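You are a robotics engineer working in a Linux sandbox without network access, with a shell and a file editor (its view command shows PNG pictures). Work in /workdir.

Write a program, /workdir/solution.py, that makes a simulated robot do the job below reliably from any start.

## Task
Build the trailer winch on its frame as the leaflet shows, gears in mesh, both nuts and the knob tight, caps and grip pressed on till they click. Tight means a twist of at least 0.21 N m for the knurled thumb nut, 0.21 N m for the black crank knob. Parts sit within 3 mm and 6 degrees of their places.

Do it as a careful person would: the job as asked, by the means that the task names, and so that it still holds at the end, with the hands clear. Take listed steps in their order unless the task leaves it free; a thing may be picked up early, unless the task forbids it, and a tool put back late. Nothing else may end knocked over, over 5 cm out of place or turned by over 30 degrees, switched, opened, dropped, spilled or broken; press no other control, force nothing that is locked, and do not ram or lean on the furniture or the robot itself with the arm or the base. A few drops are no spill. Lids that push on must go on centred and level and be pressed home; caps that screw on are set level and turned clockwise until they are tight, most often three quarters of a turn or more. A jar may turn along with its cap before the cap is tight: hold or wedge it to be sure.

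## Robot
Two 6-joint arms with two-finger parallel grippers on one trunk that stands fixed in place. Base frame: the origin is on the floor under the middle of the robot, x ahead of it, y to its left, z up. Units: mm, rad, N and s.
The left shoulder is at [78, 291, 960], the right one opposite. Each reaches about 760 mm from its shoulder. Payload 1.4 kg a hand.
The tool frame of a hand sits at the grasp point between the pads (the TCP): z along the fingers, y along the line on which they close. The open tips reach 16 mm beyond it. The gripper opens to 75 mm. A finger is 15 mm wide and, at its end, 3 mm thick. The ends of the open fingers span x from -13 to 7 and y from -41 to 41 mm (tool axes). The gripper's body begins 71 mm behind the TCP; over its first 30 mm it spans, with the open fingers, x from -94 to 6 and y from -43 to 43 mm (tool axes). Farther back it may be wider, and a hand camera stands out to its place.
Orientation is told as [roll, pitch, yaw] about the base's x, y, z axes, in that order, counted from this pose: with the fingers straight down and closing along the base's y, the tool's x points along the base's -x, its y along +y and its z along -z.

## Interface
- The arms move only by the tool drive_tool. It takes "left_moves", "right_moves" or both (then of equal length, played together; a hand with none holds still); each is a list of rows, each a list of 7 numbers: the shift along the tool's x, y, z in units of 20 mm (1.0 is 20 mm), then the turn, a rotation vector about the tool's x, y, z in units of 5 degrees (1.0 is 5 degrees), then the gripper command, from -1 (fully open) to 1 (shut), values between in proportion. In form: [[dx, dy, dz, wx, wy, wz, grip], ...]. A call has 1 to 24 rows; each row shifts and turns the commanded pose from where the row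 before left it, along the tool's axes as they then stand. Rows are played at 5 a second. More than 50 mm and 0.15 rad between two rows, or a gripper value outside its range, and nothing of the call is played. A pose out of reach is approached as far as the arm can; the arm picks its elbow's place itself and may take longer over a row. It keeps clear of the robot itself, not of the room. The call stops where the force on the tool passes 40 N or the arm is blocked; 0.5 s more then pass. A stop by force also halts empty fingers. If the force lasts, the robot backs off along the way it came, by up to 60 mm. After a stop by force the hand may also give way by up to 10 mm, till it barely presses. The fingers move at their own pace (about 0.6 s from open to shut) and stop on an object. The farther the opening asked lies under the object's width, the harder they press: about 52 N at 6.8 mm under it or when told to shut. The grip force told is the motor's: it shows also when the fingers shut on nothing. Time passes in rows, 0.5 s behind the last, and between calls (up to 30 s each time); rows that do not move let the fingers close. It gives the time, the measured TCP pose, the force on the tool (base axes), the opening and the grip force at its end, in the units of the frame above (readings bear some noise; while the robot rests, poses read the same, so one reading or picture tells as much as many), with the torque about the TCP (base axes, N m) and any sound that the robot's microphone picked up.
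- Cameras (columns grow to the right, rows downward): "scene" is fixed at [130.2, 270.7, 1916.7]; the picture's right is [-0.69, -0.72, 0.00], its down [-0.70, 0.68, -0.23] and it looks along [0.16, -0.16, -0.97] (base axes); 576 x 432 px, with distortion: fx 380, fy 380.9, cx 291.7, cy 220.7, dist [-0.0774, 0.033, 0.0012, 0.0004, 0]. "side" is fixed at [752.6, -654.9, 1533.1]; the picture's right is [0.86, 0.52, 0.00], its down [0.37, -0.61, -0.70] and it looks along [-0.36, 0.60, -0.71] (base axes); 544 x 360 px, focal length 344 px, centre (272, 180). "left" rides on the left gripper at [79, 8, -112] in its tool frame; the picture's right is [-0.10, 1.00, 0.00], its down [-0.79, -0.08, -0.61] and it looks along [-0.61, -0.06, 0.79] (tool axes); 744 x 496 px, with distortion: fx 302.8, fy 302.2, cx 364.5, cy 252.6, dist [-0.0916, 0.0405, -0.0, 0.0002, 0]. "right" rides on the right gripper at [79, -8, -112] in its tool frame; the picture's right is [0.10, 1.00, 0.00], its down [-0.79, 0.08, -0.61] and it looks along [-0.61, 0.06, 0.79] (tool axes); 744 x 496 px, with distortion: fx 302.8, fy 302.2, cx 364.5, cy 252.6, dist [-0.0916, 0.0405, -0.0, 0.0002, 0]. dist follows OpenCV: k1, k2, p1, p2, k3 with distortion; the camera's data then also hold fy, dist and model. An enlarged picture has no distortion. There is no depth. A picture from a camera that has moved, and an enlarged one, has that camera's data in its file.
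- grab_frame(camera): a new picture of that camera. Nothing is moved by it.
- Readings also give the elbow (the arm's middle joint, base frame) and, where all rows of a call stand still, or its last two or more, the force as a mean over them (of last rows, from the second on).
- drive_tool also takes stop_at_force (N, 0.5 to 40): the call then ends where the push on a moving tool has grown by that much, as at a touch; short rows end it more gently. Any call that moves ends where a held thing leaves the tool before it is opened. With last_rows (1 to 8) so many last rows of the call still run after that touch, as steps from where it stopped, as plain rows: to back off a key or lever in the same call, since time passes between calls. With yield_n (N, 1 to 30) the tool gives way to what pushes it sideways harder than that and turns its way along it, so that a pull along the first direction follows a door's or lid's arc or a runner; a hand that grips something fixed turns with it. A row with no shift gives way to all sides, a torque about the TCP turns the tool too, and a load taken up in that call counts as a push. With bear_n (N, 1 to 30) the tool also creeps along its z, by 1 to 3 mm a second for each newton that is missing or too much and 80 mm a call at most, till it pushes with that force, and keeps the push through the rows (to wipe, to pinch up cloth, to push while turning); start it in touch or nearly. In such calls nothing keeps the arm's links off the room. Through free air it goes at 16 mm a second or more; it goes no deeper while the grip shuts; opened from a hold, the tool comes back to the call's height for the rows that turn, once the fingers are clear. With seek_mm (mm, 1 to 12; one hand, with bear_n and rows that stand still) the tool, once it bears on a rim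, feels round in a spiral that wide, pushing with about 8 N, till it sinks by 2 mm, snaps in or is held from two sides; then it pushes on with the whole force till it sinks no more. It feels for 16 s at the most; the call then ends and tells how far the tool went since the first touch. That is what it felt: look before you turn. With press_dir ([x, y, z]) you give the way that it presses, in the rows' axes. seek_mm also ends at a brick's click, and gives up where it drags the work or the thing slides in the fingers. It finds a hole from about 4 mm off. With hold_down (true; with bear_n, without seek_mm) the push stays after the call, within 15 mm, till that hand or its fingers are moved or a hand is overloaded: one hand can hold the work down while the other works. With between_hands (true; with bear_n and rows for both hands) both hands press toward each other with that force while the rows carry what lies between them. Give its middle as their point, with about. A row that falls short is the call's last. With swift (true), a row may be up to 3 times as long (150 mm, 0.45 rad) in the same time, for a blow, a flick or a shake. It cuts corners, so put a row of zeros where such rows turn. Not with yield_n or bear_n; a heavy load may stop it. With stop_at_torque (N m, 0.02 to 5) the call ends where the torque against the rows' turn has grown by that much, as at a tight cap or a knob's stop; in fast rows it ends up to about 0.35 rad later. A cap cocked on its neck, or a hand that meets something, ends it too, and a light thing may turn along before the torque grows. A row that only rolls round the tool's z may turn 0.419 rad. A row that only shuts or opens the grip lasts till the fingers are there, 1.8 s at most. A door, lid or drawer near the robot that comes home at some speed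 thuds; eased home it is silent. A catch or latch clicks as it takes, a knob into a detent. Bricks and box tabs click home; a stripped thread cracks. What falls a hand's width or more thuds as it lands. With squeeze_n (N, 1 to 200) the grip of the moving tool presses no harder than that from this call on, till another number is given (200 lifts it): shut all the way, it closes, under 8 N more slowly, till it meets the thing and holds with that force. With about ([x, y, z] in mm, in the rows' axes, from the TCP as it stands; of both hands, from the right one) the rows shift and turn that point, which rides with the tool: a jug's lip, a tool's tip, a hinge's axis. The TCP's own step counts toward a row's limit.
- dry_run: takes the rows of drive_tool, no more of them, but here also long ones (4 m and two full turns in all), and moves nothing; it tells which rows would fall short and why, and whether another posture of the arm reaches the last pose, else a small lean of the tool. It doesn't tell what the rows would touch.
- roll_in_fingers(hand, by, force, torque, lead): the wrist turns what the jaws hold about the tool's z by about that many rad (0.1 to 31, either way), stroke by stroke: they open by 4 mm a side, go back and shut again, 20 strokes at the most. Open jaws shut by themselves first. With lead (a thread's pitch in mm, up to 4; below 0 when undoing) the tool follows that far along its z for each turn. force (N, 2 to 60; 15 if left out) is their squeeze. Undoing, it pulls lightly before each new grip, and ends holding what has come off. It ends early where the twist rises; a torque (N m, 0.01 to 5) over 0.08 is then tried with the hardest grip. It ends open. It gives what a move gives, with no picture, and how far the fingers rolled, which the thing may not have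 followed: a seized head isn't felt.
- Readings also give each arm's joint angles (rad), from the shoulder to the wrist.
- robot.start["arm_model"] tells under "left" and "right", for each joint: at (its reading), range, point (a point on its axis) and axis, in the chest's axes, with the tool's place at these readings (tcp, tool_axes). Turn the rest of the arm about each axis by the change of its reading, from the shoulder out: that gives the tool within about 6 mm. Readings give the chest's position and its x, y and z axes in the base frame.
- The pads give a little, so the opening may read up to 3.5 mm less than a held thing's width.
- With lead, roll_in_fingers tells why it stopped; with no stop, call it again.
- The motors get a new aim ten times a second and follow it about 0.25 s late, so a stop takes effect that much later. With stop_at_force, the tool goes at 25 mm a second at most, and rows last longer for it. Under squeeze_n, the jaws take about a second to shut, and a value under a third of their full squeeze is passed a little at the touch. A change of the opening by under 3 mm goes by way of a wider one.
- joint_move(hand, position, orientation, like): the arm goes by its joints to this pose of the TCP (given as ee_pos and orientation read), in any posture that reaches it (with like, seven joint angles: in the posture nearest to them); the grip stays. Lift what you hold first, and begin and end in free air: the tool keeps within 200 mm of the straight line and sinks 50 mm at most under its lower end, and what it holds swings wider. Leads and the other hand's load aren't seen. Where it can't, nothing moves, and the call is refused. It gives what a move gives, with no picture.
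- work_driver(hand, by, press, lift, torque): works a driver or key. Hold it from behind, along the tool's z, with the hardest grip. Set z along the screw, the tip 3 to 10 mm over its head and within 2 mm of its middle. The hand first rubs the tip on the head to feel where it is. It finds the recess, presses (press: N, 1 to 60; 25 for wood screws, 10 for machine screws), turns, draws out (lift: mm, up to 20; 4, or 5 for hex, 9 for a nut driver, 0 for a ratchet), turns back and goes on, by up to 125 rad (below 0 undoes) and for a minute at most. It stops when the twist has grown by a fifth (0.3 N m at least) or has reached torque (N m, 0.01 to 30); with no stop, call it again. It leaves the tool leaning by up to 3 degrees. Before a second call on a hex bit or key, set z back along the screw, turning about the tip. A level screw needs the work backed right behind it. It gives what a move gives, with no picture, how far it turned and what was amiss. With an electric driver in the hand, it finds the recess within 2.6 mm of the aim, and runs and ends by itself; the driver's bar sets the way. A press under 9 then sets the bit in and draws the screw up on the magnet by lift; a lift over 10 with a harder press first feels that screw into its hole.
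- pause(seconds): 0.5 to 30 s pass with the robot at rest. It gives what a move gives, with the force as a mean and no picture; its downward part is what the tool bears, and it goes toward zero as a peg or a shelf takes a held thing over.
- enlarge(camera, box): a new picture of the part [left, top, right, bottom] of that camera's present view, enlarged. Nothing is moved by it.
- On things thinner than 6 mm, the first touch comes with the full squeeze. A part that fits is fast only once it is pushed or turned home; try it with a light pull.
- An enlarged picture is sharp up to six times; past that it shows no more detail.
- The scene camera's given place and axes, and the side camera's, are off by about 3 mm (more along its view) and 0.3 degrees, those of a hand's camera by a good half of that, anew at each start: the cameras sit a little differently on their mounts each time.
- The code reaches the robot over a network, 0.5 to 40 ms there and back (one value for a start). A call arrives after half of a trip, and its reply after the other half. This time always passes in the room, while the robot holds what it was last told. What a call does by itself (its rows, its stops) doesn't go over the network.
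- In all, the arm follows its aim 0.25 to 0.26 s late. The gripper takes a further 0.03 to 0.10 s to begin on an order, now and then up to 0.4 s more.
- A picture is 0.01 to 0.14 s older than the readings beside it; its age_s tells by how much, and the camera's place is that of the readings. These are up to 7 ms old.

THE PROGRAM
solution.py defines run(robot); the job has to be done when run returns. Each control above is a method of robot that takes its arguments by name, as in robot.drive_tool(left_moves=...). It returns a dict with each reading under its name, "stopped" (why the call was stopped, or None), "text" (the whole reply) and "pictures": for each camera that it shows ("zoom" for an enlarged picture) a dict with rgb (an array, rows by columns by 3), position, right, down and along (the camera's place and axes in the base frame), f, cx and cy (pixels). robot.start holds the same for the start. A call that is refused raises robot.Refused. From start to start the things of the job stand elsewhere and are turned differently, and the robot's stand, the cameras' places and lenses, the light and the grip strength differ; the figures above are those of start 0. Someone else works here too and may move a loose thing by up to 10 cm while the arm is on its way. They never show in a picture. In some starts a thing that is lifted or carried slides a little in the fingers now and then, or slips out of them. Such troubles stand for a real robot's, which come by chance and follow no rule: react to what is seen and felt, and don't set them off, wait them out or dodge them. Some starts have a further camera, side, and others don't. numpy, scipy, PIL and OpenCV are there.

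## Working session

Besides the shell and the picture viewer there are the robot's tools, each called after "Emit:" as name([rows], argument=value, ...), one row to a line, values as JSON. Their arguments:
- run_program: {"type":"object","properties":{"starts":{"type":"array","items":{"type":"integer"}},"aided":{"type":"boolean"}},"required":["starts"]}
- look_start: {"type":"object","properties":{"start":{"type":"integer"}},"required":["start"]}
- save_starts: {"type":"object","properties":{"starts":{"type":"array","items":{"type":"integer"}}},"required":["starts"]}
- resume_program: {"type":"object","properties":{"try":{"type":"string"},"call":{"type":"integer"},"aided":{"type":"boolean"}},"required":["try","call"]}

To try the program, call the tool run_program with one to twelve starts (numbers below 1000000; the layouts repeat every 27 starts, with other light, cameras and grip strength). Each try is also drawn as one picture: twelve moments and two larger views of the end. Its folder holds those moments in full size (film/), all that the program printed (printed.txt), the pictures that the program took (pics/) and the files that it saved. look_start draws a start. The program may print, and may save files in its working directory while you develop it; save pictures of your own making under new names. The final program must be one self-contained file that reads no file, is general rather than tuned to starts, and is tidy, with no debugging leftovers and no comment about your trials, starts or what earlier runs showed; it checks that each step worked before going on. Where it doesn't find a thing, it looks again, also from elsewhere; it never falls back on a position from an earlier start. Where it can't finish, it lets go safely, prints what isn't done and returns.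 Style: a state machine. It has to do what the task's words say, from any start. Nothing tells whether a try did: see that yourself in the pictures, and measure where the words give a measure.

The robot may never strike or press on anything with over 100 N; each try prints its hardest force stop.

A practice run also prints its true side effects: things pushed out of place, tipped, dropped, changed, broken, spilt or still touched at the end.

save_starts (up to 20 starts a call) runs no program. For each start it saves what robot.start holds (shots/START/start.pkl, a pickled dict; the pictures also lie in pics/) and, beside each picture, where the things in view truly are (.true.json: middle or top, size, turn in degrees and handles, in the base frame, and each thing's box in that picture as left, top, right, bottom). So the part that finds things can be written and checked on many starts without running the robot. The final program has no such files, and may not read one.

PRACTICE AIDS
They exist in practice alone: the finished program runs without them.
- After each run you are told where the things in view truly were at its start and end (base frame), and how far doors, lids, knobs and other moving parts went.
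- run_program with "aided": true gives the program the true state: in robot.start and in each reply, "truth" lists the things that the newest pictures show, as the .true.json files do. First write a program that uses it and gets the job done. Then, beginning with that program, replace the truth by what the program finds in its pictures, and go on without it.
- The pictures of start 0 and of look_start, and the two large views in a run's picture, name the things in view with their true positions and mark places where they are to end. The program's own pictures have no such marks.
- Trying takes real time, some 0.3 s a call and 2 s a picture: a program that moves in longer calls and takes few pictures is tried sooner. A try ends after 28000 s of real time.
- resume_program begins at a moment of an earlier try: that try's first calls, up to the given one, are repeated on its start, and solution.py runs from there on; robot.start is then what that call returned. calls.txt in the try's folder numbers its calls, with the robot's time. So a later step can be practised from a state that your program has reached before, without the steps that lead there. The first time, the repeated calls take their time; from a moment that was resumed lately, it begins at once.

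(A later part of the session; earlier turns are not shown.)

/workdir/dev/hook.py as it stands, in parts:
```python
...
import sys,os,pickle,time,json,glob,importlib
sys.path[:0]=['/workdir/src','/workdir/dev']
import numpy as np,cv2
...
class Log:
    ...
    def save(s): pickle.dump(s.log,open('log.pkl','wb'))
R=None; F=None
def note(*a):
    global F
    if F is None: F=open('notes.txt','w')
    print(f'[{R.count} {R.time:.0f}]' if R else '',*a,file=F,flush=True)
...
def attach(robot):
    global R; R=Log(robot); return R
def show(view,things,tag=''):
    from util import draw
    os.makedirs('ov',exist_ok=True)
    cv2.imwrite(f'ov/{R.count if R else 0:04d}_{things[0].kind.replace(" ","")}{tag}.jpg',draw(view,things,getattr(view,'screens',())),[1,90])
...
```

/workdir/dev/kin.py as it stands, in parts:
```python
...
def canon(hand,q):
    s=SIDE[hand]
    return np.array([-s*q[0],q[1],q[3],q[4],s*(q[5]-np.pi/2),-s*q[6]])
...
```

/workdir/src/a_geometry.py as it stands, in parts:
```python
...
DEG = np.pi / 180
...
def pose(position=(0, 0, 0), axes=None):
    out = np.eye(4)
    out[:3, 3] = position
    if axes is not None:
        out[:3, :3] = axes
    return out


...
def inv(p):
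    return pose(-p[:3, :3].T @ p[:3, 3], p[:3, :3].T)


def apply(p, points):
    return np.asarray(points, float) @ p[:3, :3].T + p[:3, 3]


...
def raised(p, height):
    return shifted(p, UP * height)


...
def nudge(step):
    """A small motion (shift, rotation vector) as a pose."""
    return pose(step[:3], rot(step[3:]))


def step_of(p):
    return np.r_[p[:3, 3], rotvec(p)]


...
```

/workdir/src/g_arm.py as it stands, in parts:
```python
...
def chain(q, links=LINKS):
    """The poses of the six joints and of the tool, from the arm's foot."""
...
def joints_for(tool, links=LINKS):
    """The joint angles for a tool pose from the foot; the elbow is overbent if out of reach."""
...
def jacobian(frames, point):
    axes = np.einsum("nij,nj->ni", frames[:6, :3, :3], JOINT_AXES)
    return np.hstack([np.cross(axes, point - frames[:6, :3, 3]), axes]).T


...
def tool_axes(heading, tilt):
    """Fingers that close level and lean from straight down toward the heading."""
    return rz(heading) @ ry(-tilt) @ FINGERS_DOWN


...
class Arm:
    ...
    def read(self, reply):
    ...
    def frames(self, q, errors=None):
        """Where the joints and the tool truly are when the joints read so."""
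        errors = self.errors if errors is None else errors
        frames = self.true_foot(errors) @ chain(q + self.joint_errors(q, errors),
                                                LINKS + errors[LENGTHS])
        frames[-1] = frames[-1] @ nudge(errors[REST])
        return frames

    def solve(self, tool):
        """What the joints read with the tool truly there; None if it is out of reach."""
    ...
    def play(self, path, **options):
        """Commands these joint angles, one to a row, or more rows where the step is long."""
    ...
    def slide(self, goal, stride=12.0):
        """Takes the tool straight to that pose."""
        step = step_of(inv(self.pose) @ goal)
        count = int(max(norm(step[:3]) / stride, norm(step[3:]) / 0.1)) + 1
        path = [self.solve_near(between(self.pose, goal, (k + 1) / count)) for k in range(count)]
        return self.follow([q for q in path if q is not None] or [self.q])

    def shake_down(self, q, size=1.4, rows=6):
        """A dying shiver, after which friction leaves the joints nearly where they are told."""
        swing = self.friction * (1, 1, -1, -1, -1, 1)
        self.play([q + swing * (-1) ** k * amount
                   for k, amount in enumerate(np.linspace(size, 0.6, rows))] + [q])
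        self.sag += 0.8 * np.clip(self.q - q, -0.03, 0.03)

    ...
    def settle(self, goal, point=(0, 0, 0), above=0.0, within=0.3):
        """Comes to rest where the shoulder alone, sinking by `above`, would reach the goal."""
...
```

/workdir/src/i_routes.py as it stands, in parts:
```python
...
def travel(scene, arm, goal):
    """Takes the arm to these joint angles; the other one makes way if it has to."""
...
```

```bash
cd /workdir && for s in 0 1 2 5; do echo == $s; grep -E "off|err|fingers|', '|REPLY|^ \[" runs/012_start$s/notes.txt | cut -c1-170; done; sed -n 20,45p runs/012_start0/notes.txt; ls runs/012_start0/ov
```

```text
== 0
[18 35] fingers left 0.6416529470289013 [ 2.63 -0.66  2.03 -0.    0.    0.  ]
[19 35]    fit ['frame', 'plate'] 1752 sup 0.48 odd 0.1 [-1.87 -1.02  1.39  0.21 -0.34  0.12] 
[19 35] left off [ 0.03 -0.6  -0.03 -0.13  0.2  -0.21] [-0.99  0.86  0.21] sd [0.82 0.68 0.65 0.2  0.23 0.21]
[21 38]    fit ['frame', 'plate'] 1634 sup 0.47 odd 0.3 [ 0.8  -1.68 -0.09  0.36  0.15 -0.03] 
[21 38] left off [ 0.14 -0.4   0.09 -0.08  0.02 -0.12] [-0.2   0.41 -0.58] sd [0.69 0.56 0.77 0.18 0.2  0.19]
[23 42]    fit ['frame', 'plate'] 1918 sup 0.51 odd 0.5 [ 0.13 -0.44  0.66  0.11 -0.    0.2 ] 
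[23 42] left off [ 0.18 -0.45  0.13 -0.13  0.01 -0.15] [-0.44  0.55 -0.6 ] sd [0.49 0.43 0.46 0.14 0.16 0.18]
[27 54] fingers right 0.6507359304026872 [-2.68  0.12 -0.18 -0.   -0.    0.  ]
[28 54]    fit ['frame', 'plate'] 1741 sup 0.46 odd 1.1 [ 6.67 21.39 -0.83 -2.86 -0.43  1.61] 
[28 54] right off [ 0.04 -0.33  0.22  2.09 -0.39 -1.52] [ 8.4  -0.26 -0.07] sd [0.76 0.67 0.66 0.19 0.21 0.18]
[30 57]    fit ['frame', 'plate'] 1240 sup 0.45 odd 2.4 [-1.02 -6.23 -0.55  0.44 -0.25  0.09] 
[30 57] right off [ 0.03 -0.62  0.42  2.7   0.4  -1.3 ] [13.2   1.2  -3.73] sd [0.63 0.64 0.74 0.17 0.19 0.17]
[32 61]    fit ['frame', 'plate'] 1772 sup 0.49 odd 0.6 [ 0.73  0.57  0.81 -0.15 -0.05 -0.12] 
[32 61] right off [-0.16 -0.54  0.22  2.93  0.48 -1.47] [11.97  1.88 -3.74] sd [0.52 0.42 0.47 0.14 0.15 0.17]
[34 68] err [[-1.08 -0.31 -0.85 -0.72 -0.05 -0.66  0.34  0.34  0.05 -1.25 -0.15  0.36  0.16  0.3   1.51  1.17]
 [ 0.01 -0.01  0.02 -0.12  0.32  0.4   0.75 -0.8  -0.11  0.08 -0.55  0.48  0.24 -0.02 -0.55 -0.37]
 [ 0.01  0.01 -0.13 -0.05 -0.01  0.   -0.   -0.05 -0.    0.   -0.01 -0.02  0.04  0.01  0.02  0.01]]
== 1
[21 33] fingers left 0.6361041462399244 [ 0.47 -0.08 -1.44 -0.   -0.   -0.  ]
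[22 33]    fit ['frame', 'plate'] 1349 sup 0.50 odd 1.4 [-3.94 17.05  0.1  -2.94  0.3   0.65] 
[22 33] left off [ 0.07 -0.38  0.16  2.32  0.15  0.05] [10.26 -1.56  0.58] sd [0.85 0.73 0.69 0.22 0.24 0.21]
[24 37]    fit ['frame', 'plate'] 1921 sup 0.45 odd 1.1 [ 0.1  -4.17  0.21  0.31  0.18  0.16] 
[24 37] left off [-0.09 -0.39  0.29  2.73 -0.22 -0.25] [14.3  -1.12 -1.32] sd [0.72 0.61 0.71 0.18 0.2  0.19]
[26 40]    fit ['frame', 'plate'] 1107 sup 0.59 odd 0.2 [ 0.37 -0.03  0.22  0.16  0.03  0.11] 
[26 40] left off [-0.11 -0.4   0.27  2.78 -0.18 -0.3 ] [14.37 -1.25 -1.87] sd [0.51 0.46 0.47 0.14 0.16 0.19]
[30 53] fingers right 0.6859695844038178 [-0.48  1.68 -0.69 -0.    0.    0.  ]
[31 53]    fit ['frame', 'plate'] 1949 sup 0.40 odd 4.9 [ -1.01 -22.02  -3.9    2.91  -0.49   6.08] 
[31 53] right off [ 0.28 -0.68 -0.21 -3.52 -0.12 -5.24] [-12.2    3.51  -0.88] sd [0.8  0.65 0.6  0.2  0.23 0.18]
[33 56]    fit ['frame', 'plate'] 1692 sup 0.44 odd 1.3 [-0.21  3.99  1.81 -0.33  0.11  0.35] 
[33 56] right off [-0.04 -0.85 -0.28 -3.91 -0.17 -5.68] [-16.05   4.42   0.83] sd [0.62 0.54 0.74 0.17 0.19 0.17]
[35 60]    fit ['frame', 'plate'] 1104 sup 0.59 odd 1.5 [ 1.72  0.31 -0.5   0.24  0.04 -0.12] 
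[35 60] right off [-0.16 -0.8  -0.56 -3.53 -0.13 -5.75] [-17.06   4.76   0.09] sd [0.49 0.45 0.48 0.14 0.16 0.17]
[37 66] err [[ 0.35  0.31  0.64 -0.11 -0.02  0.51 -0.66  0.85 -0.54 -0.05  0.55  0.76 -0.04 -0.84 -0.22  0.02]
 [ 0.7   1.08 -0.43 -0.24  0.13 -0.01  0.01 -0.08  0.84 -0.64 -0.59 -1.06 -0.69  0.22  0.39  0.75]
 [ 0.02  0.02 -0.18 -0.04 -0.03  0.01 -0.   -0.    0.   -0.01  0.01 -0.01  0.01  0.   -0.02  0.  ]]
== 2
[17 35] fingers left 0.6454367169304248 [ 0.33  0.37  2.1  -0.    0.    0.  ]
[18 35]    fit ['frame', 'plate'] 1406 sup 0.49 odd 3.9 [  8.59 -16.77   3.93   4.02  -0.97   1.65] 
[18 35] left off [ 0.01 -0.83 -0.12 -3.23  0.06 -1.88] [-20.44   4.53  -1.42] sd [0.85 0.77 0.71 0.22 0.23 0.22]
[20 38]    fit ['frame', 'plate'] 1734 sup 0.46 odd 0.9 [-0.37 -0.65  2.3  -0.08  0.11  0.14] 
[20 38] left off [ 0.21 -0.83 -0.06 -3.37 -0.24 -1.8 ] [-21.02   4.4   -0.46] sd [0.66 0.62 0.72 0.19 0.19 0.19]
[22 42]    fit ['frame', 'plate'] 1055 sup 0.62 odd 0.4 [ 0.75  0.02 -0.5   0.22  0.04 -0.04] 
[22 42] left off [ 0.09 -0.74 -0.02 -3.52 -0.19 -1.9 ] [-20.79   4.92  -0.29] sd [0.53 0.45 0.48 0.14 0.16 0.19]
[26 53] fingers right 0.633461690420021 [ 0.72  1.77  0.47 -0.    0.01 -0.  ]
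[27 53]    fit ['frame', 'plate'] 1844 sup 0.44 odd 1.9 [-13.16   8.14   2.69  -0.93  -1.    -3.48] 
[27 53] right off [-0.02 -0.39  0.05  0.87  1.56  2.65] [-2.09 -2.91  0.39] sd [0.65 0.62 0.59 0.19 0.2  0.18]
[29 56]    fit ['frame', 'plate'] 1698 sup 0.43 odd 2.1 [-0.19 -4.57  1.17  0.79 -0.04  0.39] 
[29 56] right off [-0.43  0.06  0.28  0.8   2.52  2.51] [-1.19 -2.55  0.43] sd [0.59 0.51 0.66 0.17 0.19 0.17]
[31 60]    fit ['frame', 'plate'] 1265 sup 0.56 odd 0.1 [-0.01  0.32  0.03  0.03  0.03 -0.03] 
[31 60] right off [-0.47  0.05  0.21  0.95  2.53  2.48] [-1.39 -2.01  0.01] sd [0.44 0.37 0.43 0.13 0.15 0.17]
[32 66] err [[ 1.06  0.17  0.11  0.29 -0.13  0.54 -0.12 -0.11 -1.    0.86  0.96 -1.32  0.19 -0.92 -1.17 -1.22]
 [ 0.93  0.81  0.28 -0.98 -0.54  0.97 -0.3   0.91 -0.37 -0.59 -0.4   1.05 -0.19 -0.04  0.04  1.38]
 [ 0.02  0.01 -0.2  -0.06 -0.05  0.01 -0.   -0.01 -0.03 -0.01  0.   -0.02  0.    0.01  0.01  0.  ]]
== 5
[18 32] fingers left 0.6443764334273018 [ 0.32 -0.87 -0.93 -0.    0.   -0.  ]
[19 32]    fit ['frame', 'plate'] 1639 sup 0.50 odd 3.0 [-0.53 -4.21  7.24  2.62 -1.58  1.2 ] 
[19 32] left off [ 0.05 -0.76 -0.03 -2.17  0.88 -1.66] [-20.85   0.7   -0.93] sd [0.78 0.7  0.62 0.21 0.23 0.21]
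[21 34]    fit ['frame', 'plate'] 1725 sup 0.49 odd 0.2 [ 0.4   0.77 -0.66  0.12 -0.02 -0.02] 
[21 34] left off [ 0.15 -0.74  0.02 -2.2   1.05 -1.5 ] [-21.55  -0.82  -1.58] sd [0.68 0.57 0.65 0.18 0.2  0.19]
[23 38]    fit ['frame', 'plate'] 1598 sup 0.53 odd 0.2 [ 0.04 -0.6  -0.16  0.22 -0.08 -0.05] 
[23 38] left off [ 0.03 -0.78  0.05 -2.27  1.13 -1.62] [-21.51  -0.36  -1.31] sd [0.49 0.43 0.46 0.14 0.16 0.18]
[27 50] fingers right 0.6609184540973972 [ 0.53  3.6  -2.14 -0.    0.    0.  ]
[28 50]    fit ['frame', 'plate'] 1489 sup 0.47 odd 2.2 [ 3.61 23.34  3.71 -2.83  0.68  2.06] 
[28 50] right off [ 0.37 -0.33  0.15  2.19 -1.51 -1.22] [-0.45  1.57  0.39] sd [0.73 0.71 0.63 0.2  0.21 0.18]
[30 54]    fit ['frame', 'plate'] 1151 sup 0.45 odd 2.6 [-3.09 -2.45 -3.14  0.1  -0.26 -0.42] 
[30 54] right off [ 0.29 -0.81  0.54  2.8  -1.43 -1.26] [ 2.58  6.54 -3.51] sd [0.65 0.62 0.75 0.18 0.19 0.18]
[32 58]    fit ['frame', 'plate'] 1553 sup 0.47 odd 1.9 [ 0.41 -0.51  1.71  0.14 -0.4  -0.26] 
[32 58] right off [ 0.01 -0.85  0.38  2.99 -1.3  -1.43] [ 0.83  7.66 -5.06] sd [0.51 0.43 0.47 0.14 0.15 0.17]
[34 65] err [[ 0.26 -0.06 -0.91 -0.41 -0.31  0.27  0.68  0.06  0.51  0.36 -0.24 -1.03  0.24 -0.64  0.4  -1.07]
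 [-0.4   0.6  -0.43 -1.88  0.2  -1.8   0.26 -0.04  0.04 -0.4  -1.51  0.35 -0.08  0.86  0.54  1.03]
 [ 0.01  0.01 -0.18 -0.01 -0.06  0.   -0.   -0.02 -0.01 -0.01  0.02 -0.09  0.03  0.    0.02  0.  ]]
[16 8]   route left [40.] 18
[18 35] fingers left 0.6416529470289013 [ 2.63 -0.66  2.03 -0.    0.    0.  ]
[19 35]    fit ['frame', 'plate'] 1752 sup 0.48 odd 0.1 [-1.87 -1.02  1.39  0.21 -0.34  0.12] 
[19 35]    fit ['frame'] 840 sup 0.57 odd 0.3 [-0.12  0.2  -0.6  -0.26  0.03  0.05] 
[19 35]    fit ['drum'] 269 sup 0.19 odd 1.9 [-0.25 -1.59 -0.    0.63 -0.08 -0.09] 
[19 35]    fit ['cheek'] 116 sup 0.62 odd 1.4 [-0.67 -1.41  0.79  0.41 -0.25 -0.09] 
[19 35]    fit ['crank'] 87 sup 0.52 odd 1.3 [ 1.31 -0.96  2.42  0.21  0.12  0.15] 
[19 35]    fit ['plate'] 77 sup 0.61 odd 0.7 [-1.1   0.53  0.69  0.08  0.33  0.07] 
[19 35]    fit ['tube'] 68 sup 0.53 odd 0.2 [ 0.49 -0.11  0.85 -0.04 -0.07 -0.01] 
[19 35]    fit ['block'] 55 sup 0.48 odd 0.4 [-0.01 -0.2   0.82 -0.39 -0.65  0.34] 
[19 35]    fit ['grip'] 51 sup 0.56 odd 4.2 [  0.27   0.77 -10.07   1.33   0.51  -0.11] 
[19 35]    fit ['nut'] 41 sup 0.51 odd 0.3 [-0.45 -0.34 -2.04 -0.53 -0.28  0.01] 
[19 35]    fit ['tube'] 39 sup 0.35 odd 0.2 [ 0.02 -0.35  2.53 -0.68 -0.36 -0.03] 
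[19 35]    fit ['blue cap'] 39 sup 0.68 odd 0.9 [ 0.22  0.09 -4.28 -2.03 -1.1  -0.01] 
[19 35]    fit ['knob'] 35 sup 0.30 odd 0.1 [-0.27 -0.26 -3.67 -0.24 -0.66 -0.08] 
[19 35] left off [ 0.03 -0.6  -0.03 -0.13  0.2  -0.21] [-0.99  0.86  0.21] sd [0.82 0.68 0.65 0.2  0.23 0.21]
[19 35]   route left [40.] 7
[21 38]    fit ['frame', 'plate'] 1634 sup 0.47 odd 0.3 [ 0.8  -1.68 -0.09  0.36  0.15 -0.03] 
[21 38]    fit ['frame'] 769 sup 0.54 odd 0.3 [-0.01  0.4  -0.69 -0.01  0.   -0.01] 
[21 38]    fit ['drum'] 164 sup 0.10 odd 2.7 [ 0.79 -1.56 -0.62  0.16 -0.02  0.09] 
[21 38]    fit ['cheek'] 120 sup 0.63 odd 1.5 [ 0.19 -0.44  2.67  0.49 -0.12 -0.1 ] 
[21 38]    fit ['plate'] 100 sup 0.63 odd 0.2 [-0.13  0.16 -0.23  0.01  0.09  0.13] 
[21 38]    fit ['bush'] 77 sup 0.61 odd 1.4 [ 0.02 -0.06 -5.06 -0.79 -0.55 -0.08] 
[21 38]    fit ['tube'] 66 sup 0.49 odd 1.7 [ 0.64 -0.7   1.81 -0.35 -0.17 -0.07] 
[21 38]    fit ['crank'] 62 sup 0.40 odd 0.3 [-0.03 -0.48  0.71 -0.06 -0.04 -0.09] 
[21 38]    fit ['block'] 51 sup 0.47 odd 0.5 [ 0.31 -0.26  1.68 -0.53 -0.04 -0.18] 
0019_frame.jpg
0021_frame.jpg
0023_frame.jpg
0028_frame.jpg
0030_frame.jpg
0032_frame.jpg
```

```bash
cd /workdir && cat >> dev/hook.py <<'E'
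class P(pickle.Pickler):
    def persistent_id(s,o): return 'robot' if isinstance(o,Log) else None
class U(pickle.Unpickler):
    def persistent_load(s,i): return R
def last_reading():
    for n,k,r in reversed(R.log):
        if 'left_ee_pos' in r: return r
    return R.start
def checkpoint(obj,label=''):
    os.makedirs('ck',exist_ok=True); r=last_reading(); name=f'ck/{R.count:04d}'
    with open(name+'.pkl','wb') as f: P(f).dump(obj)
    json.dump([R.count,R.time,r['left_ee_pos']+r['right_ee_pos']],open(name+'.json','w')); note('CHECKPOINT',label); R.save()
def start_number(): return int(os.getcwd().split('start')[-1].split('_')[0])
def restore():
    if R.start['time_s']<1: return None
    best=[]
    for f in glob.glob(f'/workdir/runs/*_start{start_number()}/ck/*.json')+glob.glob(f'/workdir/runs/*_start{start_number()}_*/ck/*.json'):
        c,t,p=json.load(open(f)); best.append((round(abs(t-R.start['time_s'])+np.abs(np.array(p)-(R.start['left_ee_pos']+R.start['right_ee_pos'])).sum(),1),f,c))
    d,f,R.count=min(best); note('RESTORED',f,d)
    return U(open(f[:-4]+'pkl','rb')).load()
def load(f): return U(open(f,'rb')).load()
a_geometry.checkpoint=checkpoint
E
cat > solution.py <<'E'
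import sys; sys.path.insert(0,'/workdir/dev')
import hook,os,pickle,json
from i_routes import *
def run(robot):
    robot=hook.attach(robot); note(os.getcwd(),robot.start['time_s'],robot.start.keys())
    sc,_=pickle.load(open('/workdir/runs/012_start0/state0.pkl','rb')); sc.robot=robot
    for a in sc.arms: a.robot=robot; note(a.reading[:3,3],robot.start[a.hand+'_ee_pos'])
    a=sc.arms[1]
    def rep(tag):
        F=np.r_[a.reply['right_contact_force'],np.array(a.reply['right_torque'])*1e3]; fr=chain(a.q)
        note(tag,'at',a.at,'F',F,'defl',(a.aim-a.q)*1e3,'tau',-jacobian(fr,fr[-1,:3,3]).T@F/1e3)
    try:
        a.opening=0
        for p,h,t in (((330,-400),0,0),((470,-420),0,40),((440,-420),-0.9,35)):
            T=pose((*p,740+16+4),tool_axes(h,t*DEG)); travel(sc,a,a.solve(raised(T,20))); a.slide(T); note('slide err',a.at-T[:3,3]); a.settle(T); note('settle err',a.at-T[:3,3]); rep('free')
            for d in (2,4,6,8): a.slide(raised(T,-d)); rep(f'slide {d}')
            q=a.q.copy(); J=jacobian(a.frames(q),apply(a.pose,(3,0,16)))
            for f in (3,6,12,20,28,12,0): a.play([q+J[2]*-f/STIFFNESS]*2); rep(f'ff {f}')
            a.slide(raised(T,20))
        a.settle(raised(T,10)); rep('before'); c0=a.command.copy()
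        try: a.play([a.solve(raised(T,-d)) for d in range(0,100,10)],stop_at_force=8)
        except Stopped as e: note('STOP',e)
        rep('after stop'); note(a.reply['text'])
        a.play([a.solve(raised(T,d)) for d in (20,40,60,80)]); s0=a.sag.copy(); a.shake_down(a.aim); a.sag=s0; rep('up'); note(a.reading[:3,3]-a.command[:3,3])
    finally: robot.save()
E
```

```text
(no output)
```

Emit:
resume_program(try="012_start0", call=34)

```text
start 0: the program crashed; ended at 108 s after 32 calls; force stops 0; side effects: none; picture: runs/013_start0/film.png
truly, at the start (base frame, mm): nylon thrust washer middle [337.0, 473.0, 760.0], turned -88.0 degrees; nylon thrust washer middle [338.0, 417.0, 760.0], turned -88.0 degrees; geared strap drum middle [599.0, 124.0, 765.0], turned -6.0 degrees; drum cheek middle [596.0, 285.0, 746.0], turned -173.0 degrees; pinion shaft middle [559.0, -45.0, 809.0], turned -128.0 degrees; ratchet ring middle [322.0, 553.0, 745.0], turned -22.0 degrees; red pawl middle [623.0, -127.0, 745.0], turned 139.0 degrees; spacer tube middle [362.0, 1.0, 775.0], turned -31.0 degrees; spacer tube middle [401.0, -257.0, 775.0], turned 161.0 degrees; upper side plate middle [442.0, 514.0, 756.0], turned -78.0 degrees; bronze bush middle [365.0, 255.0, 746.0], turned 122.0 degrees; winch crank middle [493.0, -198.0, 765.0], turned -69.0 degrees; knurled thumb nut middle [433.0, -45.0, 747.0], turned -30.0 degrees; knurled thumb nut middle [636.0, 4.0, 747.0], turned 112.0 degrees; black crank knob middle [553.0, -373.0, 748.0], turned 40.0 degrees; yellow pawl cap middle [442.0, -303.0, 746.0], turned -103.0 degrees
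truly, at the end (base frame, mm): nylon thrust washer middle [337.0, 473.0, 760.0], turned -88.0 degrees; nylon thrust washer middle [338.0, 417.0, 760.0], turned -88.0 degrees; geared strap drum middle [599.0, 124.0, 765.0], turned -6.0 degrees; drum cheek middle [596.0, 285.0, 746.0], turned -173.0 degrees; pinion shaft middle [559.0, -45.0, 809.0], turned -128.0 degrees; ratchet ring middle [322.0, 553.0, 745.0], turned -22.0 degrees; red pawl middle [623.0, -127.0, 745.0], turned 139.0 degrees; spacer tube middle [362.0, 1.0, 775.0], turned -31.0 degrees; spacer tube middle [401.0, -257.0, 775.0], turned 161.0 degrees; upper side plate middle [442.0, 514.0, 756.0], turned -78.0 degrees; bronze bush middle [365.0, 255.0, 746.0], turned 122.0 degrees; winch crank middle [493.0, -198.0, 765.0], turned -69.0 degrees; knurled thumb nut middle [433.0, -45.0, 747.0], turned -30.0 degrees; knurled thumb nut middle [636.0, 4.0, 747.0], turned 112.0 degrees; black crank knob middle [553.0, -373.0, 748.0], turned 40.0 degrees; yellow pawl cap middle [442.0, -303.0, 746.0], turned -103.0 degrees
Traceback (most recent call last):
  File "solution.py", line 18, in run
    for f in (3,6,12,20,28,12,0): a.play([q+J[2]*-f/STIFFNESS]*2); rep(f'ff {f}')
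                                  ~~~~~~^^^^^^^^^^^^^^^^^^^^^^^^^
  File "/workdir/src/g_arm.py", line 198, in play
    raise Stopped(self.reply["stopped"])
g_arm.Stopped: stopped in row 3 (right hand): the arm was blocked (hand on something outside); the commanded pose is now the measured one
```

```bash
cd /workdir && cat runs/013*/notes.txt | cut -c1-260
```

```text
[0 68] /workdir/runs/013_start0 68.3 dict_keys(['stopped', 'text', 'time_s', 'left_ee_pos', 'left_orientation', 'left_contact_force', 'left_torque', 'left_grip_width', 'left_grip_force', 'left_joint angles', 'left_elbow', 'right_ee_pos', 'right_orientation', '
[0 68] [  76.7  543.6 1003. ] [76.3, 543.9, 1003.3]
[0 68] [  77.7 -541.2 1002.6] [77.5, -541.3, 1002.6]
[0 68]   route right [24.] 13
[2 73] slide err [-2.44  1.4  -0.26]
[2 73]   step [-9.4 -3.2 -0.3] [12. 10.  8.]
[3 74]   step [-2.3 -2.9 -0.4] [13.9 12.1  8. ]
[4 75]   step [-0.4 -3.9  1.5] [13. 10.  8.]
[5 76]   step [ 0.  -3.3  1.5] [13.  12.1  8. ]
[6 78] settle err [-0.29  0.28 -0.56]
[6 78] free at [ 329.71 -399.72  759.44] F [  0.1  -0.9   0.5 -20.  -30.   40. ] defl [-0.01  0.35 -0.68  0.92 -1.43 -0.  ] tau [0.19 0.25 0.27 0.11 0.15 0.08]
[7 79] slide 2 at [ 330.14 -399.41  758.38] F [ 1.  -0.4  1.2 40.   0.  30. ] defl [-0.23  1.3   0.18 -1.64 -3.63  1.36] tau [-0.03  0.53  0.61  0.21 -0.01  0.05]
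[8 80] slide 4 at [ 330.05 -399.78  757.58] F [ -1.6   0.4   1.3  10.  -20.  -10. ] defl [ 1.65  5.34  0.33 -4.9  -3.84 -0.77] tau [ 0.07  0.03 -0.52 -0.42  0.02 -0.03]
[9 81] slide 6 at [ 329.95 -399.99  757.37] F [ -0.6   0.6   2.2  40.  -40.  -20. ] defl [  1.37  11.17   0.63 -10.45  -1.91  -1.05] tau [-0.08  0.46 -0.01 -0.23 -0.08 -0.05]
[10 82] slide 8 at [ 330.24 -399.42  757.17] F [ -1.8   1.2   3.5 -20.  -20.    0. ] defl [ -0.89  16.42   2.01 -17.09  -1.9   -1.31] tau [-0.14  0.54 -0.41 -0.59 -0.03 -0.05]
[11 83] ff 3 at [ 330.34 -399.14  757.17] F [-1.  -0.5  1.7 10.  10.  50. ] defl [ -1.18   9.61   4.5  -13.21   4.35   0.78] tau [ 0.19  0.28 -0.13 -0.26  0.15  0.07]
[12 84] ff 6 at [ 330.25 -399.5   756.87] F [ 0.4 -0.7  4.9 10.  80.  10. ] defl [  1.46  18.44   8.84 -25.12   6.5    1.38] tau [ 0.14  1.36  0.84 -0.09  0.17  0.04]
[13 85] ff 12 at [ 330.55 -398.94  756.28] F [ -0.2  -0.5  11.6  30.   70.  -30. ] defl [ -0.93  34.82  19.16 -50.97  15.58   0.92] tau [ 0.19  3.03  1.45 -0.46  0.24 -0.  ]
[14 86] ff 20 at [ 330.55 -398.56  755.48] F [ -0.4  -0.8  18.5  70.  100.   10. ] defl [ -2.05  58.16  30.47 -83.23  27.31  -0.3 ] tau [ 0.25  4.82  2.28 -0.75  0.36  0.06]
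[15 87] ff 28 at [ 330.57 -398.65  754.59] F [ -0.1  -1.7  24.4  10.  130.  -10. ] defl [  -0.73   80.43   43.15 -116.37   37.03    0.92] tau [ 0.48  6.51  3.28 -0.81  0.62  0.08]
[16 88] ff 12 at [ 330.45 -399.22  756.26] F [ -0.1   0.4  10.2 -70.   50.  -40. ] defl [  0.57  36.17  17.13 -48.38  15.01   0.4 ] tau [-0.06  2.67  1.24 -0.4   0.16 -0.05]
[17 88] ff 0 at [ 330.14 -399.32  757.58] F [ -0.1  -0.1   0.8 -20.  -20.   20. ] defl [-0.35  0.82  0.71 -2.49  0.31 -0.34] tau [ 0.02  0.23  0.1  -0.02  0.04  0.03]
[18 90]   route right [ 8. 38.] 11
[20 94] slide err [-1.97  3.36 -0.72]
[21 96]   shake [ 4.2 -0.2  1.7 -1.1 -2.   1.6]
[21 96]   step [-1.1 -7.9 -4.1] [13.  13.1  8. ]
[22 97]   step [-1.8 -0.4 -3.2] [13.  12.6 10.1]
[23 98]   step [-0.4 -3.6 -0.2] [12.3 12.6  9.7]
[24 100]   step [-0.1 -0.5 -0.2] [12.3 12.6  9.7]
[24 100] settle err [-0.46  0.27 -0.98]
[24 100] free at [ 469.54 -419.73  759.02] F [ -0.8   0.2   0.1 -20.  -50.   40. ] defl [-0.2  -0.25  1.27 -2.19 -0.04  0.13] tau [-0.02 -0.07 -0.26 -0.11 -0.02  0.03]
[25 101] slide 2 at [ 469.89 -419.57  758.62] F [  0.1   0.4  -0.3 -30.  -60.  -40. ] defl [-0.24  2.38  0.74 -4.83 -2.9   5.24] tau [-0.14 -0.06 -0.03  0.02 -0.03 -0.03]
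[26 102] slide 4 at [ 469.91 -419.58  758.39] F [ -0.3   1.5   0.9 -30.   10.  -20. ] defl [ 0.03  8.63 -1.84 -5.25 -2.5   1.01] tau [-0.56  0.21 -0.1  -0.05 -0.21 -0.06]
[27 103] slide 6 at [ 469.92 -419.58  757.79] F [ -1.1   0.8   4.2  30.   90.  -30. ] defl [  0.52  13.33  -1.22 -10.74  -3.1   -1.54] tau [-0.16  1.35  0.46  0.15 -0.14 -0.08]
[28 104] slide 8 at [ 469.92 -419.58  757.59] F [ -3.4   0.9   6.4  20.   50.  -10. ] defl [  0.53  19.57  -0.91 -17.31  -3.11  -1.53] tau [ 0.06  1.86  0.16  0.01 -0.13 -0.06]
[29 105] ff 3 at [ 469.4  -419.77  757.52] F [ -0.1   0.9   2.8 -30.    0.  -60. ] defl [ 0.22 15.73 10.51 32.66 -4.9  -0.8 ] tau [-0.29  1.07  0.57  0.27 -0.13 -0.06]
[30 106] ff 6 at [ 468.81 -419.96  756.75] F [ 2.2  1.1  4.2 10.   0.  10. ] defl [  1.11  29.17  19.88  69.3  -11.79   0.26] tau [-0.73  2.03  1.8   0.86 -0.36 -0.05]
[31 107] ff 12 at [ 466.8  -420.04  754.63] F [  4.1   0.1   6.9 -10.  -20.   20. ] defl [  2.12  55.85  38.19 139.53 -23.4    1.86] tau [-0.57  3.57  3.41  1.66 -0.34  0.01]
[32 108]   REPLY stops so far: 1 stopped in row 3 (right hand): the arm was blocked (hand on something outside); the commanded pose is now the measured one
```

```bash
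cd /workdir
python3 - <<'E'
import sys; sys.path[:0]=['/workdir/src','/workdir/dev']
import hook,pickle
from i_routes import *
sc,_=pickle.load(open('runs/012_start0/state0.pkl','rb')); a=sc.arms[1]; C=a.command; q0=a.q
for i,(n,k,r) in enumerate(pickle.load(open('runs/013_start0/log.pkl','rb'))):
    Q=[]
    for row in k['right_moves']: C=C@nudge(np.array(row[:6])*np.repeat([20,5*DEG],3)); Q.append(joints_for(inv(a.foot)@C))
    a.read(r)
    if i<7 or 17<i<25: print(i+1,len(Q),'lead-q0',((Q[-2]-q0)*1e3).round(1),'moved',((a.q-q0)*1e3).round(1),'lead-q',((Q[-2]-a.q)*1e3).round(1))
    q0=a.q
E
```

```text
1 15 lead-q0 [1178.4  435.9  436.9 -890.    -5.3 -311.5] moved [1171.4  421.7  427.1 -877.     4.4 -303.4] lead-q [  7.1  14.2   9.7 -13.   -9.7  -8. ]
2 4 lead-q0 [  7.2  70.9  26.8 -86.9 -16.4  -5.6] moved [  2.6  56.4  19.2 -72.6  -4.   -0.4] lead-q [  4.6  14.5   7.6 -14.3 -12.4  -5.2]
3 3 lead-q0 [  0.    0.   -0.  -21.4 -13.2   0. ] moved [-1.3  0.4 -0.4 -6.7  2.1 -1.2] lead-q [  1.3  -0.4   0.4 -14.8 -15.3   1.2]
4 3 lead-q0 [  0.    0.   -0.  -16.2 -15.    0. ] moved [ 3.8 -1.5  1.2 -3.7 -6.2  1.8] lead-q [ -3.8   1.5  -1.2 -12.5  -8.8  -1.8]
5 3 lead-q0 [  0.    0.   -0.    0.  -13.9   0. ] moved [-0.3  0.4 -0.1 -0.3  0.  -0.3] lead-q [  0.3  -0.4   0.1   0.3 -13.9   0.3]
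6 3 lead-q0 [  0.    0.   -0.    0.  -15.4   0. ] moved [ 0.  -0.3  0.7 -0.9 -1.9  0. ] lead-q [ -0.    0.3  -0.7   0.9 -13.5  -0. ]
7 3 lead-q0 [ -6.6  21.5 -17.6  12.5  14.3  -7.7] moved [-1.9  6.7 -5.2  2.5  6.2 -1.9] lead-q [ -4.7  14.8 -12.4  10.    8.2  -5.8]
19 13 lead-q0 [ -34.3   38.7  118.2 -819.1  225.6   49.9] moved [ -29.    22.6  110.  -802.   219.6   49.6] lead-q [ -5.2  16.1   8.2 -17.1   6.    0.3]
20 4 lead-q0 [-10.4  82.2  17.2 -92.4  19.1  -4.6] moved [  0.7  65.2   9.9 -74.6   5.9  -1. ] lead-q [-11.1  16.9   7.3 -17.8  13.2  -3.6]
21 7 lead-q0 [-9.6 -5.6  3.1  1.6  9.3 -4.4] moved [-2.4  3.2 -3.5 -7.3 -0.6  2.1] lead-q [-7.2 -8.8  6.7  8.9  9.8 -6.4]
22 3 lead-q0 [ -3.3   0.2  -1.4   0.9 -19.4 -13.4] moved [ 0.5  1.4 -0.9  2.5 -8.6 -1.1] lead-q [ -3.8  -1.2  -0.5  -1.6 -10.8 -12.3]
23 3 lead-q0 [ -3.3   0.2  -1.4 -13.9   1.6 -14.7] moved [ 1.2 -0.2  0.8 -2.7  0.4 -3.8] lead-q [ -4.5   0.3  -2.2 -11.1   1.2 -10.8]
24 3 lead-q0 [ -3.3   0.2  -1.4   0.9 -14.6  -1.3] moved [ 0.2  0.3 -1.3  2.2 -3.5 -0.1] lead-q [ -3.5  -0.1  -0.1  -1.3 -11.   -1.2]
25 3 lead-q0 [-13.9  19.2   1.7 -18.4  26.6  10.8] moved [-5.8  3.2 -0.6 -3.4 16.6 -1.8] lead-q [ -8.1  16.    2.3 -15.   10.   12.6]
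```

```bash
cd /workdir && python3 - <<'E'
import sys; sys.path[:0]=['/workdir/src','/workdir/dev']
import hook,pickle,kin
from i_routes import *
sc,_=pickle.load(open('runs/012_start0/state0.pkl','rb')); a=sc.arms[1]; q0=a.q; D=[]
for i,(n,k,r) in enumerate(pickle.load(open('runs/013_start0/log.pkl','rb'))):
    a.read(r); q=kin.canon('right',r['right_joint angles']); d=step_of(inv(a.foot@chain(q)[-1])@a.reading)*[1,1,1,1e3,1e3,1e3]; D.append(d)
    if i<7 or 17<i<25: print(i+1,'moved',((q-q0)*1e3).round(1),'ik-q',((a.q-q)*1e3).round(1),d,r['left_ee_pos'],r['left_orientation'],r['left_joint angles'])
    q0=q
print(np.std(D,0))
E
```

```text
1 moved [1171.3  422.9  426.5 -876.     4.8 -302.7] ik-q [ 0.1 -1.2  0.6 -0.9 -0.4 -0.8] [-0.18 -0.14 -0.2   0.82 -1.37 -0.82] [76.3, 544.0, 1003.4] [0.005, -0.012, 1.498] [-1.499, 0.054, 0.0, 1.676, 1.401, 1.576, -0.002]
2 moved [  2.  54.  21. -73.  -4.  -2.] ik-q [ 0.7  1.1 -1.2 -0.6 -0.4  0.8] [-0.44  0.03  0.17  0.56 -0.47  0.14] [76.3, 544.0, 1003.4] [0.005, -0.012, 1.498] [-1.499, 0.054, 0.0, 1.676, 1.401, 1.576, -0.002]
3 moved [ 0.  0.  0. -7.  0.  0.] ik-q [-0.6  1.5 -1.6 -0.2  1.7 -0.4] [-0.44 -0.03  0.24 -1.51 -0.78  0.21] [76.3, 544.0, 1003.4] [0.005, -0.012, 1.498] [-1.499, 0.054, 0.0, 1.676, 1.401, 1.576, -0.002]
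4 moved [ 2.  0.  0. -3. -5.  2.] ik-q [ 1.2  0.  -0.4 -0.9  0.5 -0.6] [-0.5   0.26  0.01 -0.17 -1.39 -1.76] [76.3, 544.0, 1003.4] [0.005, -0.012, 1.498] [-1.499, 0.054, 0.0, 1.676, 1.401, 1.576, -0.002]
5 moved [ 0.  0.  0.  0.  0. -2.] ik-q [ 0.9  0.4 -0.5 -1.2  0.5  1.1] [-0.5   0.25  0.11 -0.17 -1.39  0.24] [76.3, 544.1, 1003.4] [0.005, -0.012, 1.498] [-1.499, 0.054, 0.0, 1.674, 1.401, 1.576, -0.002]
6 moved [ 2.  0.  0.  0. -2.  2.] ik-q [-1.1  0.1  0.2 -2.1  0.6 -0.9] [-0.31 -0.36  0.14 -0.01 -1.94  0.24] [76.3, 544.1, 1003.4] [0.005, -0.012, 1.498] [-1.499, 0.054, 0.0, 1.674, 1.401, 1.576, -0.002]
7 moved [-2.  7. -5.  1.  6. -2.] ik-q [-1.  -0.2  0.  -0.7  0.8 -0.8] [-0.14 -0.24 -0.02 -0.46 -1.08  0.21] [76.3, 544.1, 1003.4] [0.005, -0.012, 1.498] [-1.499, 0.054, 0.0, 1.674, 1.401, 1.576, -0.002]
19 moved [ -30.   22.  109. -802.  220.   47.] ik-q [ 1.   0.5  0.8 -1.3 -0.7  0.8] [ 0.2   0.38  0.18 -0.    0.13  0.04] [76.3, 544.2, 1003.6] [0.005, -0.012, 1.498] [-1.499, 0.054, 0.0, 1.674, 1.401, 1.576, -0.002]
20 moved [  2.  67.  12. -78.   5.   0.] ik-q [-0.2 -1.2 -1.4  2.1  0.2 -0.2] [-0.66 -0.2  -0.22  0.08 -0.56 -0.18] [76.3, 544.2, 1003.6] [0.005, -0.012, 1.498] [-1.499, 0.054, 0.0, 1.674, 1.401, 1.576, -0.002]
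21 moved [-4.  3. -5. -5.  0.  2.] ik-q [ 1.3 -1.   0.1 -0.2 -0.3 -0.1] [-0.5   0.42 -0.08 -0.3  -0.95 -1.37] [76.3, 544.2, 1003.6] [0.005, -0.012, 1.498] [-1.499, 0.054, 0.0, 1.674, 1.401, 1.576, -0.002]
22 moved [ 2.  0.  0.  3. -9. -2.] ik-q [-0.2  0.4 -0.8 -0.7  0.   0.8] [-0.35 -0.18  0.14  0.39 -1.03  0.7 ] [76.3, 544.3, 1003.6] [0.005, -0.012, 1.498] [-1.499, 0.054, 0.0, 1.674, 1.401, 1.576, -0.002]
23 moved [ 2.  0.  0. -2. -1. -4.] ik-q [-1.   0.2  0.1 -1.4  1.4  0.9] [-0.18 -0.22  0.03 -0.42 -1.44  1.44] [76.3, 544.3, 1003.6] [0.005, -0.012, 1.498] [-1.499, 0.054, 0.0, 1.674, 1.401, 1.576, -0.002]
24 moved [ 0.  0.  0.  0. -2.  0.] ik-q [-0.8  0.5 -1.2  0.8 -0.1  0.8] [-0.13 -0.4   0.07  0.64  0.05  1.41] [76.3, 544.3, 1003.6] [0.005, -0.012, 1.498] [-1.499, 0.054, 0.0, 1.674, 1.401, 1.576, -0.002]
25 moved [-5.  4.  0. -3. 16.  0.] ik-q [-1.6 -0.4 -1.8  0.4  0.5 -1. ] [-0.8  -0.87 -0.07  1.03 -1.85 -0.24] [76.3, 544.3, 1003.6] [0.005, -0.012, 1.498] [-1.499, 0.054, 0.0, 1.674, 1.401, 1.576, -0.002]
[0.38 0.31 0.15 0.88 1.08 0.76]
```

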